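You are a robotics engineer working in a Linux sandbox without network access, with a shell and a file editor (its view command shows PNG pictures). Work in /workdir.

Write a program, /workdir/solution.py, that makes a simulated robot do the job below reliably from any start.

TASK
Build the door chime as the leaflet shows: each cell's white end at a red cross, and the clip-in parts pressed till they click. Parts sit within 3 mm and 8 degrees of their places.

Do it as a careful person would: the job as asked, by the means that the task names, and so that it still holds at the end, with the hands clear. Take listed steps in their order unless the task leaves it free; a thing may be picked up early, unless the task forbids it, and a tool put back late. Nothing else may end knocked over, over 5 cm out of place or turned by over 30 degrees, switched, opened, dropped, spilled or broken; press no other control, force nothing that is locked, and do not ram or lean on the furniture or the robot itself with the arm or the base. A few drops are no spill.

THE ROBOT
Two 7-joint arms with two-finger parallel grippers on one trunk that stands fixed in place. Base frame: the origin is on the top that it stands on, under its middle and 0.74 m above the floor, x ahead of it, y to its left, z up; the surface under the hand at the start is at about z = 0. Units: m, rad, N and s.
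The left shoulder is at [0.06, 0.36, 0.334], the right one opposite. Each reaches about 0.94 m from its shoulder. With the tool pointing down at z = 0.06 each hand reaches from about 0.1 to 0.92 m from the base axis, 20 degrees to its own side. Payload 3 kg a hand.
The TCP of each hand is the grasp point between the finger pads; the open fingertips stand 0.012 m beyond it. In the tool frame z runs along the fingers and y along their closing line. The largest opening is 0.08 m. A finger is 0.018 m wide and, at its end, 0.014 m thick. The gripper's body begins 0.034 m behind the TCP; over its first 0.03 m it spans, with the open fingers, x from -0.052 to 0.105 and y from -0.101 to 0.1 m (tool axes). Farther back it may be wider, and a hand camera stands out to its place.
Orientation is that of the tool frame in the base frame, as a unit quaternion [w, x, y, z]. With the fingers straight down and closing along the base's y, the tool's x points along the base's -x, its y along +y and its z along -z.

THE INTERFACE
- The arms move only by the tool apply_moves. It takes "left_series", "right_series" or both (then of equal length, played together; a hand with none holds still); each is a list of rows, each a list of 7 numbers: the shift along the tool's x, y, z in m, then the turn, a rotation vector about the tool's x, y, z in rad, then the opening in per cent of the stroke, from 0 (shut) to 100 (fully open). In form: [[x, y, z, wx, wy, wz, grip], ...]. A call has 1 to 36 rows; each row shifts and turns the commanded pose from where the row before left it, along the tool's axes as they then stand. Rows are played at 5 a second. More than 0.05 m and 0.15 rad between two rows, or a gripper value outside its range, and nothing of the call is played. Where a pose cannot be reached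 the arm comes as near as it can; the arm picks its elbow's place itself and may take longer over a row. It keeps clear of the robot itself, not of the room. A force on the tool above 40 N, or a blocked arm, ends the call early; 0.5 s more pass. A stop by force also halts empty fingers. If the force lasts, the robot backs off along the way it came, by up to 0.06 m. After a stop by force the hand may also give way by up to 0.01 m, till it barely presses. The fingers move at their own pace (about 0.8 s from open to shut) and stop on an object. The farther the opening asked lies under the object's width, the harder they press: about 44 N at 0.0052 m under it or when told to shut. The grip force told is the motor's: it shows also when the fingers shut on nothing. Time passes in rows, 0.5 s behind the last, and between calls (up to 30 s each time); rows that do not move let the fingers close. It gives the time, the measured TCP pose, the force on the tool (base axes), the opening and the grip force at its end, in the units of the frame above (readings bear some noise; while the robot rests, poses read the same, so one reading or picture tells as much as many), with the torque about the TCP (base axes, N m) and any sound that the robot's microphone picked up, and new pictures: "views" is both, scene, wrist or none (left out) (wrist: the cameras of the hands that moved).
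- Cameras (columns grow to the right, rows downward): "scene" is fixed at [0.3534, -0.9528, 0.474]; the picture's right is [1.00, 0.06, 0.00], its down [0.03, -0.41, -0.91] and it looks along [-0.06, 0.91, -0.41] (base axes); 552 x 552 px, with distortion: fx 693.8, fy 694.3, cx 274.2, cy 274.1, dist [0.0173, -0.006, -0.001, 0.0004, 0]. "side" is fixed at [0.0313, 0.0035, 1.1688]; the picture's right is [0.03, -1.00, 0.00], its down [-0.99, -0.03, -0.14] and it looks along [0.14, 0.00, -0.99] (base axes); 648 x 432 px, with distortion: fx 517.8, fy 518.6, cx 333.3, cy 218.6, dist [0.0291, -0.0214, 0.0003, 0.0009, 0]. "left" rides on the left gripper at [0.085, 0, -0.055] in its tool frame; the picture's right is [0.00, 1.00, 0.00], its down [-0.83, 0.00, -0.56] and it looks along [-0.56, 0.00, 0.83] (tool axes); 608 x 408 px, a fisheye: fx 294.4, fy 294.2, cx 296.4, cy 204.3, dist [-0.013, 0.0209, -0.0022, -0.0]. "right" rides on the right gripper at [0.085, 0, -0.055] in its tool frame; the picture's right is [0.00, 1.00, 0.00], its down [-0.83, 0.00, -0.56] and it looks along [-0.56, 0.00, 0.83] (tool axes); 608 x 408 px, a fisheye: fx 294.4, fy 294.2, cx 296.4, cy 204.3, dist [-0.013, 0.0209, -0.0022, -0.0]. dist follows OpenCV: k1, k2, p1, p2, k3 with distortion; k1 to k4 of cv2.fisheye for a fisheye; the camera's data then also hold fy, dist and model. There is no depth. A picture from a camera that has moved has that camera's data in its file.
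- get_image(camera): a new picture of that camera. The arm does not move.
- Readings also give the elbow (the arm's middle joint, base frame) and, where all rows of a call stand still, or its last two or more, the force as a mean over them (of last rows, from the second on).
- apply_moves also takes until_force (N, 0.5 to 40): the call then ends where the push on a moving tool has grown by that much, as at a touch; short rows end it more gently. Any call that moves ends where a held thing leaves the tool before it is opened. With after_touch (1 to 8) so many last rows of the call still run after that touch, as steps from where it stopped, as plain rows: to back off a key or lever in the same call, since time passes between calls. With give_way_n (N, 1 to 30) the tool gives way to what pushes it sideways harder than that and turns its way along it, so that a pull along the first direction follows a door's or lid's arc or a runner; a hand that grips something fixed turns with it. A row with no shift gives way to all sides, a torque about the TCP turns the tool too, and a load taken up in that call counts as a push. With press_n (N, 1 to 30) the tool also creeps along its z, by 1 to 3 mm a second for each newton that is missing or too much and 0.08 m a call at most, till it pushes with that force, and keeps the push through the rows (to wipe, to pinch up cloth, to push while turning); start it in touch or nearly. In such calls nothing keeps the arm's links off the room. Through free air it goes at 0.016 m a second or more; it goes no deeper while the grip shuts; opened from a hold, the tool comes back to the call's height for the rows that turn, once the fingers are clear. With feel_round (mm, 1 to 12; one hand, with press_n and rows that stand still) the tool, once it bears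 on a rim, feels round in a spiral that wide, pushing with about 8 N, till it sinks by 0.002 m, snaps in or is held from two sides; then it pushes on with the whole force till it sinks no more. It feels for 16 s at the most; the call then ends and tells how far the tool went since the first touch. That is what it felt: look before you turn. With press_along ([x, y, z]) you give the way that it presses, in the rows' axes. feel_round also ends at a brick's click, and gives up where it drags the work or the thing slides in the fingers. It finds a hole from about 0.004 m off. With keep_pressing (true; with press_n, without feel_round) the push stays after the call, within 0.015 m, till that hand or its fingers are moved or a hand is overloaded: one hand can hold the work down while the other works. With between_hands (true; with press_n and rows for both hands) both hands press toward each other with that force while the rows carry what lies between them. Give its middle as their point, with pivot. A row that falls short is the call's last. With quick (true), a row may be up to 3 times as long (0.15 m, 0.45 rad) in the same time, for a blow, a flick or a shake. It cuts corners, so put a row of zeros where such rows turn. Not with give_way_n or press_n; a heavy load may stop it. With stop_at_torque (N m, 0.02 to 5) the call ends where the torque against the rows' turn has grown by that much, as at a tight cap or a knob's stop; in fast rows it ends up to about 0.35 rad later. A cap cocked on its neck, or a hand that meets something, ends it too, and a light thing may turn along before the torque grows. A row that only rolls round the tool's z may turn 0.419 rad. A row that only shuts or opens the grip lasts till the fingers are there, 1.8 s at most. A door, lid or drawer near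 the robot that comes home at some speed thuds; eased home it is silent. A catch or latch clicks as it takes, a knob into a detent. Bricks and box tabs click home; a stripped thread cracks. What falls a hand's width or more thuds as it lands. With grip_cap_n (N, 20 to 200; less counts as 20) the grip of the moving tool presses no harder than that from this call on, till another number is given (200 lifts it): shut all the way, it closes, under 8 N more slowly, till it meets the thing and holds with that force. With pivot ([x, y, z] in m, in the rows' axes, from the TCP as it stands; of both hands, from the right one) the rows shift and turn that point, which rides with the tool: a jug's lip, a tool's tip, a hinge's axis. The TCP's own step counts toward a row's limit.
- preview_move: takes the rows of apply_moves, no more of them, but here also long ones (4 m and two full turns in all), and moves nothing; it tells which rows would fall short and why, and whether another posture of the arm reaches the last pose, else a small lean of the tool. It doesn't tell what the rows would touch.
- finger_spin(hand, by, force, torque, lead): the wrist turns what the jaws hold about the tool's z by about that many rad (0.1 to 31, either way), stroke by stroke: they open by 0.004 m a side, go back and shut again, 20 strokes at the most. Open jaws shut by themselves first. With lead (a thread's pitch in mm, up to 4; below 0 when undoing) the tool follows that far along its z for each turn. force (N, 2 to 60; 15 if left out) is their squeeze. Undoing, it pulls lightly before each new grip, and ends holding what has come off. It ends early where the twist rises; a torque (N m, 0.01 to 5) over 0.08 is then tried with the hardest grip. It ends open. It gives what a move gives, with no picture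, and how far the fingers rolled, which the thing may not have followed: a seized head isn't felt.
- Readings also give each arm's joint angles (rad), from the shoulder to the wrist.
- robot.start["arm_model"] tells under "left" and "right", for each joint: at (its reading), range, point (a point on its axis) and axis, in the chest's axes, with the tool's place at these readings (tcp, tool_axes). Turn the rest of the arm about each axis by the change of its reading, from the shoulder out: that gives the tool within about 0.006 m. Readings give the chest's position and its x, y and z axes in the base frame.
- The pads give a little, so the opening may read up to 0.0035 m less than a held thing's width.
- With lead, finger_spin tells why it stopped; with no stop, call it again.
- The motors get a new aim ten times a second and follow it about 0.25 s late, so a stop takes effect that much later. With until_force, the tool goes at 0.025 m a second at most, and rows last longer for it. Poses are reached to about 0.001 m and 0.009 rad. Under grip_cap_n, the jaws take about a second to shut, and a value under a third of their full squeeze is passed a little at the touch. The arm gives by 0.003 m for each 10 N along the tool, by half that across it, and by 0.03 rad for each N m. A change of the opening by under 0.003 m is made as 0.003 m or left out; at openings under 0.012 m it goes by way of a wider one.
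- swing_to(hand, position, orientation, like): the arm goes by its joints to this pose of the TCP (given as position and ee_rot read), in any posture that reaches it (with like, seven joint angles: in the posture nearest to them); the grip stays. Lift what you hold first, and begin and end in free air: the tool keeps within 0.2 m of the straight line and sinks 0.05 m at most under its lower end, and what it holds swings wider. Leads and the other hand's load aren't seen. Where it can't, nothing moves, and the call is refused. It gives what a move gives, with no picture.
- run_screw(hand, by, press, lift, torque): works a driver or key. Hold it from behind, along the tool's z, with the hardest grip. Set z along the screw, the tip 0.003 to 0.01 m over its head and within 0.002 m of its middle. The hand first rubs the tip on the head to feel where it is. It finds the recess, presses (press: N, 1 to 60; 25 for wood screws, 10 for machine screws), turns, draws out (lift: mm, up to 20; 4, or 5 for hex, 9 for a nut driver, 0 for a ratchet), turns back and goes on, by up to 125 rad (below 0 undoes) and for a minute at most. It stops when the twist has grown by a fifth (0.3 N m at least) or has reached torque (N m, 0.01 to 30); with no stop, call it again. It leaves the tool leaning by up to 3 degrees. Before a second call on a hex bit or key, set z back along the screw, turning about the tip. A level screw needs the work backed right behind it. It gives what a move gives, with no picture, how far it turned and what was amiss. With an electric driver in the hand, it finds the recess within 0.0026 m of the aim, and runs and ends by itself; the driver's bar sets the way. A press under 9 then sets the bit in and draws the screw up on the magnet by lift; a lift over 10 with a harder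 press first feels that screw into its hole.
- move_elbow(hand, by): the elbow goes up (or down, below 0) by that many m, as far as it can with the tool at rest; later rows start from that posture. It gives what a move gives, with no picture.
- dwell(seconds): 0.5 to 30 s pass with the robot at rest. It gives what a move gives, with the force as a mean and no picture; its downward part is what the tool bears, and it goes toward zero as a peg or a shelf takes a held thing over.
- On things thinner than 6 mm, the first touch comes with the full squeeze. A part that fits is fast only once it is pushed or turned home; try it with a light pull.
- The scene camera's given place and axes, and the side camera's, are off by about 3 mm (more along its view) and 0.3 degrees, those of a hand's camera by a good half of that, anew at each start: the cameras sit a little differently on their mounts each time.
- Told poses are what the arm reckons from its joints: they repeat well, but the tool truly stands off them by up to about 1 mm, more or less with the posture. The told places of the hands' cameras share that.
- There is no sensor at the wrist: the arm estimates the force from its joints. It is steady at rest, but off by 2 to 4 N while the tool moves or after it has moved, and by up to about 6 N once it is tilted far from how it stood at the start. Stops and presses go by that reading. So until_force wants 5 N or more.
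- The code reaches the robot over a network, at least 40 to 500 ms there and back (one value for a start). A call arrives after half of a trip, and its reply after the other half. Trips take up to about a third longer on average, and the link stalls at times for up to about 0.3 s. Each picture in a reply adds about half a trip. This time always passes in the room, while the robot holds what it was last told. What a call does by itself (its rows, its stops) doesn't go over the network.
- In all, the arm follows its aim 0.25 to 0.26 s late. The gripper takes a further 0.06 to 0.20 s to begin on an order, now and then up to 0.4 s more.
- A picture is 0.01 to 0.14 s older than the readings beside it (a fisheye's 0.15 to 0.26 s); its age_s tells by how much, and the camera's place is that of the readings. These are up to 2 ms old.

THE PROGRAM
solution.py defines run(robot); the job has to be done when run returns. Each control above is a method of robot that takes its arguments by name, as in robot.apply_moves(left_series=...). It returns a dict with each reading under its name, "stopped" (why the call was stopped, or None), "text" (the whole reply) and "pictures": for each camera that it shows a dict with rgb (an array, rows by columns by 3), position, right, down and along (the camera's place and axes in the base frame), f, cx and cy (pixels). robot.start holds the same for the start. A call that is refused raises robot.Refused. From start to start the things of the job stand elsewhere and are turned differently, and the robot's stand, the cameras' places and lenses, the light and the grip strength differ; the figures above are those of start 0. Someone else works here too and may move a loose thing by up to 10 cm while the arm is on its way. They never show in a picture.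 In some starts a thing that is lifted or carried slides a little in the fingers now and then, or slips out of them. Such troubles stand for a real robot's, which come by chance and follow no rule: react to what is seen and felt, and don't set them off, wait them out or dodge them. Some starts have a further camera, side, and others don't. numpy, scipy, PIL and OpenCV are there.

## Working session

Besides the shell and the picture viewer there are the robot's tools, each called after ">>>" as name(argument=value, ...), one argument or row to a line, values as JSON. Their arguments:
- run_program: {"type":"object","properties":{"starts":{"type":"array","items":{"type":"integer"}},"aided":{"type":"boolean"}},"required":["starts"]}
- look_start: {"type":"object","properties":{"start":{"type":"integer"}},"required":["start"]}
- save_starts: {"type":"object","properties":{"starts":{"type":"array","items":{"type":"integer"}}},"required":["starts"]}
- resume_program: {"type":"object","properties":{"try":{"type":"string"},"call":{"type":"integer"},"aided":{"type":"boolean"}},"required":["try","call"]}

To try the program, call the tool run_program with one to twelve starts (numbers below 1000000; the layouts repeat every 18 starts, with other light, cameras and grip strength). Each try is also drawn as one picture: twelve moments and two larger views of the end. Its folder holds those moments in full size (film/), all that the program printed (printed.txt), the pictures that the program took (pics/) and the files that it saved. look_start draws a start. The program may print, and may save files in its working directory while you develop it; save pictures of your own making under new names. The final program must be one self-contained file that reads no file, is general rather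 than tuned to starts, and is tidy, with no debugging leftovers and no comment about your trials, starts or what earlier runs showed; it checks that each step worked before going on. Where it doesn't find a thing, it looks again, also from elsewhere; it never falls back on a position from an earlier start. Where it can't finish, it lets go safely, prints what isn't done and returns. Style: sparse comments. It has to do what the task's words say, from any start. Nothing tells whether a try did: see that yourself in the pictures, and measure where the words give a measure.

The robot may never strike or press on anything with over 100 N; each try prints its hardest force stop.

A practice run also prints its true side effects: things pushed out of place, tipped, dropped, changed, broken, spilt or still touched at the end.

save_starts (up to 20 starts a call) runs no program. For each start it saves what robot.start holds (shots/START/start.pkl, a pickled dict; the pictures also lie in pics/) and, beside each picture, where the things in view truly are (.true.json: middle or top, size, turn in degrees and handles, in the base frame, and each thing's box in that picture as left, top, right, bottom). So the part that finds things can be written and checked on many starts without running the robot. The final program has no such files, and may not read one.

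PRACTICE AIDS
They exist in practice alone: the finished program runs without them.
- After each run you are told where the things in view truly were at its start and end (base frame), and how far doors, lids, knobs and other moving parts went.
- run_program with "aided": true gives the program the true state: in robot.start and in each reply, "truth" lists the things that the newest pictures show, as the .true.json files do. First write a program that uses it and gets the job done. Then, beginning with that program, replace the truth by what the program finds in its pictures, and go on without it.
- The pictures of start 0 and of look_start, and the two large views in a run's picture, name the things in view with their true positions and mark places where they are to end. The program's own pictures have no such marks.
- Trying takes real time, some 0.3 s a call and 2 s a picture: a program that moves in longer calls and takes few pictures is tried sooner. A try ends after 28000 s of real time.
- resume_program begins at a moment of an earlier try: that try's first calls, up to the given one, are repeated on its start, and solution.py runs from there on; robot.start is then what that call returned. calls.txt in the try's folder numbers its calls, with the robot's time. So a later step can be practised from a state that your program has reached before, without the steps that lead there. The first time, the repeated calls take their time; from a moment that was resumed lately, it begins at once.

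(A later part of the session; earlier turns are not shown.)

```bash
cd /workdir && ls -la && wc -l src/*.py exp/*.py && cat build.sh && cat src/a_geom.py src/b_models.py
```

```text
total 204
drwxr-xr-x 10 agent agent  4096 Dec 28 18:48 .
drwxr-xr-x 22 root  root   4096 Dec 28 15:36 ..
drwxr-xr-x  2 agent agent  4096 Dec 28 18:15 __pycache__
-rw-r--r--  1 agent agent  1992 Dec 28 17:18 ba.py
-rwxr-xr-x  1 agent agent   180 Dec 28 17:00 build.sh
-rw-r--r--  1 agent agent  1786 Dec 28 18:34 dev.py
drwxr-xr-x  2 agent agent  4096 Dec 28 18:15 exp
-rw-r--r--  1 agent agent  1300 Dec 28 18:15 fake0.py
-rw-r--r--  1 agent agent   831 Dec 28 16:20 kin0.py
-rw-r--r--  1 agent agent  1881 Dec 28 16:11 lib0.py
-rw-r--r--  1 agent agent  3312 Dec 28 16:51 m_parts.py
-rw-r--r--  1 agent agent  2493 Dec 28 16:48 m_plate.py
-rw-r--r--  1 agent agent  1035 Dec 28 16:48 m_plate2.py
-rw-r--r--  1 agent agent  3013 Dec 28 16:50 m_plate3.py
-rw-r--r--  1 agent agent   139 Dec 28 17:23 mktruth.py
drwxr-xr-x  2 agent agent  4096 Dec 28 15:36 pics
-rw-r--r--  1 agent agent  1526 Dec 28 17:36 plan_test.py
-rw-r--r--  1 agent agent  3179 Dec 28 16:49 plate_fit.pkl
-rw-r--r--  1 agent agent  3670 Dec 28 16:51 plate_fit3.pkl
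drwxr-xr-x 22 agent agent  4096 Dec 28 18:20 runs
drwxr-xr-x 40 agent agent  4096 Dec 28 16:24 shots
-rw-r--r--  1 agent agent 72612 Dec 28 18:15 solution.py
drwxr-xr-x  2 agent agent  4096 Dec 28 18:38 src
drwxr-xr-x  3 agent agent  4096 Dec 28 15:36 start0
-rw-r--r--  1 agent agent   510 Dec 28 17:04 t1.py
-rw-r--r--  1 agent agent  1529 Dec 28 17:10 t2.py
-rw-r--r--  1 agent agent  2096 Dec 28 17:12 t3.py
-rw-r--r--  1 agent agent   688 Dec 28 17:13 t4.py
-rw-r--r--  1 agent agent  1597 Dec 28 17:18 t5.py
-rw-r--r--  1 agent agent   627 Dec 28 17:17 t6.py
-rw-r--r--  1 agent agent   667 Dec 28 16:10 truth.py
drwxr-xr-x  2 agent agent  4096 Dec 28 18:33 v
-rw-r--r--  1 agent agent  1054 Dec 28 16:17 vis.py
-rw-r--r--  1 agent agent   975 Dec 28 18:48 x.py
   133 src/a_geom.py
   124 src/b_models.py
   227 src/c_view.py
   111 src/c_wfind.py
   115 src/c_xchart.py
    76 src/d_arm.py
   109 src/e_room.py
   231 src/f_move.py
    93 src/g_grips.py
   170 src/h_bench.py
    87 src/i_plan.py
   429 src/j_work.py
    44 exp/common.py
    29 exp/e1.py
    75 exp/e2.py
    25 exp/e3.py
    14 exp/e4.py
     3 exp/t3.py
  2095 total
#!/bin/bash
# build.sh [extra files]: joins the sources (and an experiment) into solution.py
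cat src/*.py "$@" > solution.py; python -m py_compile solution.py && wc -l solution.py
"""Builds the door chime: finds each part with the hand cameras, stands it up and presses it into its place."""
import collections
import contextlib
import functools
import itertools

import cv2
import numpy as np
from scipy.spatial.transform import Rotation

MM = 0.001
DEG = np.pi / 180
EX, EY, EZ = np.eye(3)


# ---------------------------------------------------------------- geometry

def rot(vector):
    return Rotation.from_rotvec(vector).as_matrix()


def frame(place=(0, 0, 0), axes=None):
    pose = np.eye(4)
    pose[:3, 3] = place
    if axes is not None:
        pose[:3, :3] = axes
    return pose


def inverse(pose):
    return frame(-pose[:3, :3].T @ pose[:3, 3], pose[:3, :3].T)


def apply(pose, points):
    return np.asarray(points) @ pose[:3, :3].T + pose[:3, 3]


def shifted(pose, by):
    return frame(by) @ pose


def nudged(pose, step):
    """The pose after a shift (step[:3]) and a turn about its own origin (step[3:]), both in outer axes."""
    return frame(pose[:3, 3] + step[:3], rot(step[3:]) @ pose[:3, :3])


def step_between(start, end):
    turn = Rotation.from_matrix(end[:3, :3] @ start[:3, :3].T).as_rotvec()
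    return np.r_[end[:3, 3] - start[:3, 3], turn]


def gap(start, end):
    step = step_between(start, end)
    return np.linalg.norm(step[:3]), np.linalg.norm(step[3:])


def yawed(yaw, axes=np.eye(3)):
    return rot(yaw * EZ) @ axes


def unit(vectors):
    return vectors / (np.linalg.norm(vectors, axis=-1, keepdims=True) + 1e-12)


class Prism:
    """A convex outline drawn out along one axis; sizes in mm. The outline's axes follow that axis cyclically."""

    def __init__(self, outline, axis, span, paint, traced=True, solid=True):
        outline = np.array(outline, float)
        count = len(outline)
        ends = [np.roll(np.c_[np.full(count, end), outline], axis, 1) for end in span]
        self.corners = np.vstack(ends) * MM
        this, after = np.arange(count), (np.arange(count) + 1) % count
        self.edges = self.corners[np.r_[np.c_[this, after], np.c_[this, after] + count, np.c_[this, this + count]]]
        along = np.eye(3)[axis]
        normals = np.vstack([unit(np.cross(self.corners[after] - self.corners[this], along)), along, along])
        on_plane = self.corners[np.r_[this, 0, count]]
        normals *= np.sign(np.sum(normals * (on_plane - self.corners.mean(0)), 1))[:, None]
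        self.planes = np.c_[normals, np.sum(normals * on_plane, 1)]
        self.paint, self.traced, self.solid = paint, traced, solid


def block(x, y, z, paint, **options):
    return Prism([(x[0], y[0]), (x[1], y[0]), (x[1], y[1]), (x[0], y[1])], 2, z, paint, **options)


def rod(axis, middle, radius, span, paint, sides=20, **options):
    angles = (np.arange(sides) + 0.5) * 2 * np.pi / sides
    outline = np.c_[np.cos(angles), np.sin(angles)] * radius * 2 / (1 + np.cos(np.pi / sides)) + middle
    return Prism(outline, axis, span, paint, **options)


def about(half, middle=0.0):
    return middle - half, middle + half


class Shape:
    """A rigid thing made of prisms."""

    def __init__(self, prisms):
        self.prisms = prisms
        sizes = [len(prism.planes) for prism in prisms]
        self.first, self.owner = np.cumsum([0] + sizes[:-1]), np.repeat(np.arange(len(prisms)), sizes)
        self.planes = np.vstack([prism.planes for prism in prisms])
        self.paint = np.repeat([PAINTS.index(prism.paint) for prism in prisms], sizes)
        self.corners = np.vstack([prism.corners for prism in prisms])
        self.bounds = np.array([(prism.corners.min(0), prism.corners.max(0)) for prism in prisms if prism.solid])
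        self.middle = (self.corners.min(0) + self.corners.max(0)) / 2
        self.radius = np.linalg.norm(self.corners - self.middle, axis=1).max()

    def edge_points(self, spacing):
        """Points on the traced edges, and the edges' directions there."""
        edges = np.vstack([prism.edges for prism in self.prisms if prism.traced])
        runs = edges[:, 1] - edges[:, 0]
        counts = np.round(np.linalg.norm(runs, axis=1) / spacing + 0.2).astype(int)
        which = np.repeat(np.arange(len(edges)), counts)
        share = (np.arange(len(which)) - np.repeat(np.cumsum(counts) - counts, counts) + 0.5) / counts[which]
        return edges[which, 0] + runs[which] * share[:, None], unit(runs[which])

    def cast(self, origin, rays):
        """How far each ray goes till it meets the shape, and the face that it meets."""
        depth, face = np.full(len(rays), np.inf), np.zeros(len(rays), int)
        near = np.flatnonzero(np.linalg.norm(np.cross(rays, self.middle - origin), axis=1) < self.radius)
        for chunk in np.array_split(near, len(near) // 2000 + 1):
            slope = rays[chunk] @ self.planes[:, :3].T + 1e-12
            reach = (self.planes[:, 3] - self.planes[:, :3] @ origin) / slope
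            entering = np.where(slope < 0, reach, -np.inf)
            enter = np.maximum.reduceat(entering, self.first, axis=1)
            leave = np.minimum.reduceat(np.where(slope > 0, reach, np.inf), self.first, axis=1)
            enter = np.where((enter < leave) & (enter > 0), enter, np.inf)
            depth[chunk] = enter.min(1)
            face[chunk] = np.where(self.owner == enter.argmin(1)[:, None], entering, -np.inf).argmax(1)
        return depth, face


# ---------------------------------------------------------------- the kit and the hand (sizes in mm)

# Each paint as seen on a top face and on a side face, with the picture balanced on the table's wood.
COLOURS = {
    "unknown": ((128, 128, 128), (128, 128, 128)), "wood": ((170, 130, 80), (95, 68, 34)),
    "mat": ((45, 85, 65), (28, 50, 35)), "white": ((225, 215, 192), (135, 116, 90)),
    "grey": ((86, 88, 90), (42, 32, 25)), "black": ((34, 31, 32), (27, 18, 7)),
    "red": ((188, 58, 24), (102, 26, 3)), "green": ((37, 123, 54), (21, 62, 11)),
    "yellow": ((222, 172, 26), (146, 102, 3)), "blue": ((27, 83, 163), (24, 45, 82)),
    "copper": ((185, 84, 17), (118, 48, 3)), "brass": ((200, 150, 25), (120, 75, 12)),
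    "steel": ((175, 165, 160), (108, 78, 34)),
}
PAINTS = list(COLOURS)
UNKNOWN, WOOD, MAT, WHITE, GREY = range(5)
SHADES = np.array(list(COLOURS.values()), float)
CAMERA = frame((0.085, 0, -0.055), rot(-34.3 * DEG * EY) @ rot(90 * DEG * EZ))
FINGERTIP = 12.3 * MM
BEVEL = 0.2 * MM
PLATE_TOP = 6.8 * MM
RACK_FLOOR, TRAY_FLOOR = 6 * MM, 4 * MM


def pocket(u, v, half_u, half_v, rim=6.0, lined=True):
    prisms = []
    for side in (1, -1):
        profile = [(0, 0), (2.8, 0), (2.8, rim), (1.5, rim), (0, rim - 1.5)]
        prisms.append(Prism([(v + side * (half_v + out), z) for out, z in profile], 0, about(half_u + 2.8, u), "white"))
        prisms.append(Prism([(z, u + side * (half_u + out)) for out, z in profile], 1, about(half_v + 2.8, v), "white"))
    return prisms + lined * [block(about(half_u, u), about(half_v, v), (0, rim - 1.5), "grey", solid=False)]


def plate_shape():
    arc = [(112 + 8 * np.cos(angle), 84 + 8 * np.sin(angle)) for angle in np.radians([0, 30, 60, 90])]
    half = arc + [(-x, y) for x, y in arc[::-1]]
    prisms = [Prism(half + [(-x, -y) for x, y in half], 2, (-5, 0), "white"),
              block(about(142), about(107), (-6.8, -5), "mat", traced=False, solid=False),
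              block(about(7, 83), about(4.6), (0, 27), "white"), block(about(4, 83), about(2.5), (27, 36), "white")]
    for u, v, half_u, half_v in [(-79, 0, 12, 30), (-27, 0, 12, 30), (19, 0, 7, 24), (0, 77, 31, 10), (0, -77, 42, 10)]:
        prisms += pocket(u, v, half_u + 0.3, half_v + 0.3)
    for side in (1, -1):
        prisms += pocket(side * 46.9, 50, 8.3, 9.3) + pocket(side * 55.2, -50, 8.3, 9.3) + pocket(83, side * 21, 25.5, 13.3, 9.0, False)
        prisms += [block(about(3, side * u), about(5, v), (0, 18), "white") for u, v in ((89, 50), (104, -50))]
        prisms += [block(about(0.5, 83 + end), about(5, side * 21), (8, 18), "steel", traced=False) for end in (26.4, -26.4)]
        for u, half_u, half_v, paint in ((15, 6.9, 1.8, "red"), (15, 1.8, 6.9, "red"), (-15, 6, 1.8, "black")):
            prisms.append(block(about(half_u, 83 + side * u), about(half_v, side * 21), (0, 0.05), paint, solid=False))
    return Shape(prisms)


def hand_shape(opening):
    """The hand with some margin, as it hides things from its own camera."""
    half = opening / 2 / MM
    prisms = [block(about(27), about(104), (-110, -32), "unknown")]
    for side in (1, -1):
        prisms.append(block(about(10.5), (side * (half - 1), side * (half + 15)), (-6.5, 14), "unknown"))
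        shank = [(side * (half + y), z) for y, z in ((2, -5), (16, 2), (29, -24), (29, -34), (8, -34))]
        prisms.append(Prism(shank, 0, about(12), "unknown"))
    return Shape(prisms)


class Kind:
    """A sort of part. Its origin is the middle of its underside as it sits in the chime.

    body: the half sizes of the box in which the fingers take it; rests: the axes that may point up, the likeliest
    first; seat_grip: the closing axis and the height of the grasp point for putting it in."""

    def __init__(self, name, prisms, paint, body, rests, seat_grip, reversible=True, let_go=0.0):
        self.name, self.shape, self.paint = name, Shape(prisms), PAINTS.index(paint)
        self.body = np.array(body) * MM
        self.centre = self.body[2] * EZ
        self.rests, self.seat_axis, self.seat_height = rests, seat_grip[0], seat_grip[1] * MM
        self.let_go = let_go * MM
        self.top = 0.1 - self.shape.cast(np.array([5 * MM, 1e-5, 0.1]), -EZ[None])[0][0]
        self.twins = [np.eye(4)] + reversible * [frame(axes=yawed(np.pi))]

    def resting(self, up, yaw, place, floor=0.0):
        """Its pose with that axis up and its centre over the place."""
        along = EX if abs(up[0]) < 0.5 else EY
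        axes = yawed(yaw, np.array([along, np.cross(up, along), up]))
        height = floor + self.centre @ up - (self.shape.corners @ up).min()
        return frame(np.r_[place[:2], height] - axes @ self.centre, axes)


def resonator(name, half):
    prisms = [block(about(half), about(10), (0, 34), "grey"), rod(1, (22, 0), 7.5, about(10.05), "black", solid=False)]
    return Kind(name, prisms, "grey", (half, 10, 17), (EY, EZ, EX, -EZ), (1, 26))


def tone_bar(name, half, paint):
    return Kind(name, [block(about(half), about(1.5), (0, 26), paint)], paint, (half, 1.5, 13), (EZ, EY), (1, 30), let_go=6)


COIL = Kind("coil", [block(about(12), about(30), (0, 6.6), "black"), rod(1, (20, 0), 11.4, about(22), "copper"),
                     block(about(11.8), (22, 26), (6.6, 32.5), "black"), block(about(11.8), (-26, -22), (6.6, 32.5), "black"),
                     rod(1, (20, 0), 2.3, about(42), "steel", 8, traced=False)],
            "copper", (12, 26, 16.25), (EX, EZ, -EZ), (0, 24))
TERMINAL = Kind("terminal block", [block(about(7), about(24), (0, 20), "green")]
                + [rod(2, (0, y), 3.7, (20, 22), "steel", 10, traced=False) for y in (-15, 0, 15)],
                "green", (7, 24, 11), (EX, EZ, -EZ, EY), (0, 20.5))
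CELL = Kind("cell", [rod(0, (0, 13), 13, (-24.6, 11.5), "blue", 24), rod(0, (0, 13), 13, (11.5, 24.3), "white", 24)],
            "blue", (25, 13, 13), (EZ, EX, -EX), (0, 32), reversible=False)
STRAP = Kind("strap", [block(about(9), (side * 2.8, side * 32), (0, 12), "yellow") for side in (1, -1)]
             + [block((side * 4.3, side * 9), about(2.8), (0, 12), "yellow") for side in (1, -1)]
             + [block(about(4.3), about(2.8), (0.1, 11.9), "black", solid=False)],
             "yellow", (9, 32, 6), (EZ, EX, EY), (0, 14.5))
MOUNT = Kind("bar mount", [block(about(8), about(9), (0, 11), "red")]
             + [Prism([(side * y, z) for y, z in ((1.75, 11), (9, 11), (9, 23), (3.75, 23), (1.75, 21))], 0, about(8), "red")
                for side in (1, -1)],
             "red", (8, 9, 11.5), (EX, EZ, EY, -EZ), (0, 21))
SHORT_RESONATOR, LONG_RESONATOR = resonator("short resonator", 31), resonator("long resonator", 42)
SHORT_BAR, LONG_BAR = tone_bar("short tone bar", 85, "steel"), tone_bar("long tone bar", 100, "brass")
BARS = (SHORT_BAR, LONG_BAR)
PLATE = plate_shape()
LEAFLET = Shape([Prism([(0, 0), (193, 0), (145, 265)], 0, about(210), "unknown")])

# The leaflet's steps in order: the part, its place on the plate and its turn there.
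STEPS = [(kind, frame(np.array(place) * MM, yawed(turn))) for kind, place, turn in [
    (COIL, (-79, 0, 0), 0), (COIL, (-27, 0, 0), 0), (TERMINAL, (19, 0, 0), 0),
    (CELL, (83, 21, 0), 0), (CELL, (83, -21, 0), np.pi), (STRAP, (83, 0, 27), 0),
    (LONG_RESONATOR, (0, -77, 0), 0), (SHORT_RESONATOR, (0, 77, 0), 0),
    (MOUNT, (55.2, -50, 0), 0), (MOUNT, (-55.2, -50, 0), 0), (MOUNT, (46.9, 50, 0), 0), (MOUNT, (-46.9, 50, 0), 0),
    (LONG_BAR, (0, -50, 11), 0), (SHORT_BAR, (0, 50, 11), 0)]]
KIT = collections.Counter(kind for kind, _ in STEPS)
```

```bash
cd /workdir && cat src/c_view.py
```

```text
# ---------------------------------------------------------------- pictures

def tone(colours):
    """Log colour with the brightness played down, so that shade counts less than paint."""
    logs = np.log(np.maximum(colours, 0) + 14)
    return logs - 0.55 * logs.mean(-1, keepdims=True)


def paint_costs(colours):
    """How unlike each paint the colours are, allowing for any shade from a bright top to a dim side."""
    top, side = tone(SHADES[:, 0]), tone(SHADES[:, 1])
    run = side - top
    away = (tone(colours)[..., None, :] - top).astype(np.float32)
    share = np.clip(np.sum(away * run, -1) / (np.sum(run ** 2, -1) + 1e-9), -0.4, 1.4)
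    costs = np.linalg.norm(away - share[..., None] * run, axis=-1)
    costs[..., UNKNOWN] = 0.3
    return costs


@functools.cache
def paint_table():
    """The likeliest paint for each colour, in steps of four."""
    return paint_costs(np.indices((64, 64, 64)).transpose(1, 2, 3, 0) * 4 + 1.5).argmin(-1).astype(np.uint8)


def balanced(image):
    red, green, blue = np.log(image[::4, ::4].reshape(-1, 3) + 1).T
    wood = (green > 3.8) & (np.abs(red - green - 0.27) < 0.2) & (np.abs(green - blue - 0.5) < 0.25)
    if wood.sum() < 200:
        return image
    return image * (SHADES[WOOD, 0] / np.median(image[::4, ::4].reshape(-1, 3)[wood], 0)).astype(np.float32)


class View:
    """One picture from a hand's fisheye camera."""

    def __init__(self, picture, opening, mount):
        self.image = balanced(picture["rgb"].astype(np.float32))
        self.focal = np.array([picture["f"], picture["fy"]])
        self.centre = np.array([picture["cx"], picture["cy"]])
        self.dist = np.array(picture["dist"], float)
        axes = Rotation.from_matrix(np.c_[picture["right"], picture["down"], picture["along"]]).as_matrix()
        self.tool = frame(picture["position"], axes) @ inverse(CAMERA)
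        self.hand, self.mount = hand_shape(opening), mount

    @property
    def pose(self):
        return self.tool @ self.mount

    def paints(self):
        """The paint that each pixel seems to have."""
        colours = np.clip(cv2.GaussianBlur(self.image, (0, 0), 0.8), 0, 255).astype(int) // 4
        return paint_table()[colours[..., 0], colours[..., 1], colours[..., 2]]

    def wood(self):
        red, green, blue = np.log(cv2.GaussianBlur(self.image, (0, 0), 0.8) + 1).transpose(2, 0, 1)
        wood = (np.abs(red - green - 0.29) < 0.14) & (np.abs(green - blue + 0.4 * green - 2.5) < 0.21)
        return cv2.morphologyEx(wood.astype(np.float32), cv2.MORPH_OPEN, np.ones((5, 5), np.uint8))

    def expected(self, scene):
        """The paint that the scene would show at each pixel."""
        height, width = self.image.shape[:2]
        pixels = np.stack(np.meshgrid(np.arange(1, width, 4) + 0.5, np.arange(1, height, 4) + 0.5), -1)
        paints = self.render(self.rays(pixels.reshape(-1, 2)), scene)[1].reshape(pixels.shape[:2]) * self.covers(pixels)
        return cv2.resize(paints.astype(np.uint8), (width, height), interpolation=cv2.INTER_NEAREST)

    def bend(self, angle):
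        return angle * np.polyval(np.r_[self.dist[::-1], 1], angle ** 2)

    def project(self, points):
        local = apply(inverse(self.pose), points)
        radius = np.linalg.norm(local[..., :2], axis=-1) + 1e-12
        scale = self.bend(np.arctan2(radius, local[..., 2])) / radius
        return self.centre + self.focal * local[..., :2] * scale[..., None]

    def rays(self, pixels):
        flat = (pixels - self.centre) / self.focal
        radius = np.linalg.norm(flat, axis=-1) + 1e-12
        angle = radius.copy()
        for _ in range(4):
            angle -= self.bend(angle) - radius
        return np.concatenate([flat * (np.sin(angle) / radius)[..., None], np.cos(angle)[..., None]], -1) @ self.pose[:3, :3].T

    def covers(self, pixels, border=3):
        size = np.array(self.image.shape[1::-1])
        return (np.all((pixels > border) & (pixels < size - 1 - border), -1)
                & (np.linalg.norm((pixels - self.centre) / self.focal, axis=-1) < 1.0))

    def sample(self, pixels, image=None):
        grid = pixels.astype(np.float32).reshape(len(pixels), -1, 2)
        colours = cv2.remap(self.image if image is None else image, grid, None, cv2.INTER_CUBIC, borderMode=cv2.BORDER_REPLICATE)
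        return colours.reshape(*pixels.shape[:-1], -1)

    def render(self, rays, scene):
        """Depth, paint and colour of what each ray meets: the table, the hand, or one of the scene's (shape, pose)."""
        origin = self.pose[:3, 3]
        depth = origin[2] / np.maximum(-rays[:, 2], 1e-6)
        paint, rise = np.where(depth < 1.0, WOOD, UNKNOWN), np.ones(len(rays))
        for shape, pose in scene + [(self.hand, self.tool)]:
            reach, face = shape.cast(apply(inverse(pose), origin), rays @ pose[:3, :3])
            nearer = reach < depth + 8 * MM * (paint == WOOD)
            depth[nearer], paint[nearer], rise[nearer] = reach[nearer], shape.paint[face[nearer]], shape.planes[face[nearer], :3] @ pose[2, :3]
        return depth, paint, shaded(paint, rise)

    def render_over(self, rays, shape, pose, behind):
        """Draws one more shape into a rendering; also tells which rays meet it."""
        depth, paint, colour = behind
        reach, face = shape.cast(apply(inverse(pose), self.pose[:3, 3]), rays @ pose[:3, :3])
        met = reach < depth + np.where(paint == UNKNOWN, 0, 4 * MM)
        own = shaded(shape.paint[face], shape.planes[face, :3] @ pose[2, :3])
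        return np.where(met, reach, np.inf), np.where(met, shape.paint[face], paint), np.where(met[:, None], own, colour), met


def shaded(paint, rise):
    return SHADES[paint, 1] + (SHADES[paint, 0] - SHADES[paint, 1]) * np.clip(rise, 0, 1)[:, None]


class Outline:
    """The edges of a shape that a view should show, and where the picture has them."""

    def __init__(self, view, shape, pose, others, spacing=4.0):
        self.view = view
        origin = view.pose[:3, 3]
        pixel = np.linalg.norm(apply(pose, shape.middle) - origin) / view.focal[0]
        points, runs = shape.edge_points(spacing * pixel)
        keep = view.covers(view.project(apply(pose, points)), 6)
        points, runs = points[keep], runs[keep]
        rays = apply(pose, points) - origin
        across = unit(np.cross(runs @ pose[:3, :3].T, rays))
        behind = view.render(unit(rays), others)
        sides = [view.render_over(unit(rays + across * side * 2e-5), shape, pose, behind) for side in (1, -1)]
        (depth_a, paint_a, colour_a, met_a), (depth_b, paint_b, colour_b, met_b) = sides
        points = points + across @ pose[:3, :3] * BEVEL * (1.0 * met_a - met_b)[:, None]
        contrast = tone(colour_a) - tone(colour_b)
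        keep = np.abs(np.minimum(depth_a, depth_b) - np.linalg.norm(rays, axis=1)) < 1.2 * MM
        keep &= (np.linalg.norm(contrast, axis=1) > 0.2) & (paint_a != UNKNOWN) & (paint_b != UNKNOWN)
        self.points, self.fold, self.contrast = points[keep], (paint_a == paint_b)[keep], unit(contrast[keep])
        here = apply(pose, self.points)
        run = unit(view.project(here + runs[keep] @ pose[:3, :3].T * 1e-4) - view.project(here))
        self.normals = run[:, ::-1] * [1, -1]
        self.normals *= np.sign(np.sum(self.normals * (view.project(here + across[keep] * 1e-4) - view.project(here)), 1))[:, None]

    def search(self, pose, reach):
        """Looks along each normal, up to reach pixels, for the strongest step of the expected kind."""
        start = self.view.project(apply(pose, self.points))
        self.found, self.strength = start, np.zeros(len(start))
        if not len(start):
            return
        offsets = np.arange(-reach - 1.5, reach + 1.6, 0.5)
        line = start[:, None] + self.normals[:, None] * offsets[:, None]
        run = self.normals[:, None, ::-1] * [1, -1]
        colours = sum(self.view.sample(line + run * side) for side in (-1, 0, 1)) / 3
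        offsets = offsets[2:-2]
        change = tone(colours[:, 4:]) - tone(colours[:, :-4])
        likeness = np.clip(np.einsum("nkc,nc->nk", unit(change), self.contrast) * 2, 0, 1)
        light = 130 * (np.maximum(colours, 0) / 130) ** 1.5
        slope = np.linalg.norm(light[:, 4:] - light[:, :-4], axis=2)
        middle = slope[:, 1:-1]
        peak = (middle >= slope[:, :-2]) & (middle > slope[:, 2:])
        worth = peak * np.sqrt(middle * np.linalg.norm(change, axis=2)[:, 1:-1]) * likeness[:, 1:-1]
        best = np.argmax(worth * np.exp(-0.5 * (offsets[1:-1] / reach) ** 2), 1)
        rows = np.arange(len(best))
        before, top, after = (slope[rows, best + k] for k in range(3))
        offset = offsets[best + 1] + 0.25 * (after - before) / np.maximum(2 * top - before - after, 1e-6) * (worth[rows, best] > 0)
        self.found = start + self.normals * offset[:, None]
        self.strength = np.clip((worth[rows, best] - 0.4) / 1.6, 0, 1) * np.where(self.fold, 0.5, 1)

    def misfit(self, pose):
        return np.sum((self.view.project(apply(pose, self.points)) - self.found) * self.normals, 1)


def robust_step(misfits, count, weights, scale, pull, sigma):
    """One Gauss-Newton step for misfits(step) in pixels; pull +- sigma is what the step should be otherwise."""
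    now = misfits(np.zeros(count))
    slopes = np.stack([(misfits(step) - now) / 1e-5 for step in np.eye(count) * 1e-5], 1)
    step = np.zeros(count)
    for _ in range(4):
        weight = weights / (1 + ((now + slopes @ step) / scale) ** 2) ** 2 / scale ** 2
        normal = slopes.T @ (slopes * weight[:, None]) + np.diag(sigma ** -2.0)
        step = np.linalg.solve(normal, pull / sigma ** 2 - slopes.T @ (weight * now))
    return step


def fit(views, shape, pose, others, sigma, reaches=(6, 3, 2), axes=np.eye(3)):
    """Refines a pose on the pictures' edges. sigma: how far it may shift along and turn about the given axes.

    Returns the pose, and the share of the expected edges that the pictures show."""
    start, basis, sigma = pose, np.kron(np.eye(2), axes), np.array(sigma, float)
    for reach in reaches:
        outlines = [Outline(view, shape, pose, others) for view in views]
        for _ in range(2):
            for outline in outlines:
                outline.search(pose, reach)
            weights = np.concatenate([outline.strength for outline in outlines])
            if len(weights) < 8:
                return pose, 0.0

            def misfits(step):
                return np.concatenate([outline.misfit(nudged(pose, basis @ step)) for outline in outlines])
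            pull = basis.T @ step_between(pose, start)
            pose = nudged(pose, basis @ robust_step(misfits, 6, weights, reach / 2, pull, sigma))
    plain = ~np.concatenate([outline.fold for outline in outlines])
    shown = (np.abs(misfits(np.zeros(6))) < 1) * np.minimum(2 * weights, 1)
    return pose, float(shown[plain].sum() / max(plain.sum(), 8))


def calibrate(views, plate, others):
    """Fits the camera's place on its hand, and the plate's pose, to views of the plate from several sides."""
    mount, moved = views[0].mount, np.zeros(12)
    sigma = np.array([5 * MM, 5 * MM, 0.1 * MM, 0.001, 0.001, 0.05] + 3 * [2 * MM] + 3 * [0.004])

    def misfits(step):
        for view in views:
            view.mount = nudged(mount, (moved + step)[6:])
        return np.concatenate([outline.misfit(nudged(plate, (moved + step)[:6])) for outline in outlines])

    for reach in (6, 4, 2, 2):
        outlines = [Outline(view, PLATE, nudged(plate, moved[:6]), others, 8.0) for view in views]
        for outline in outlines:
            outline.search(nudged(plate, moved[:6]), reach)
        moved = moved + robust_step(misfits, 12, np.concatenate([outline.strength for outline in outlines]), reach / 2, -moved, sigma)
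        misfits(np.zeros(12))
    return views[0].mount, nudged(plate, moved[:6])
```

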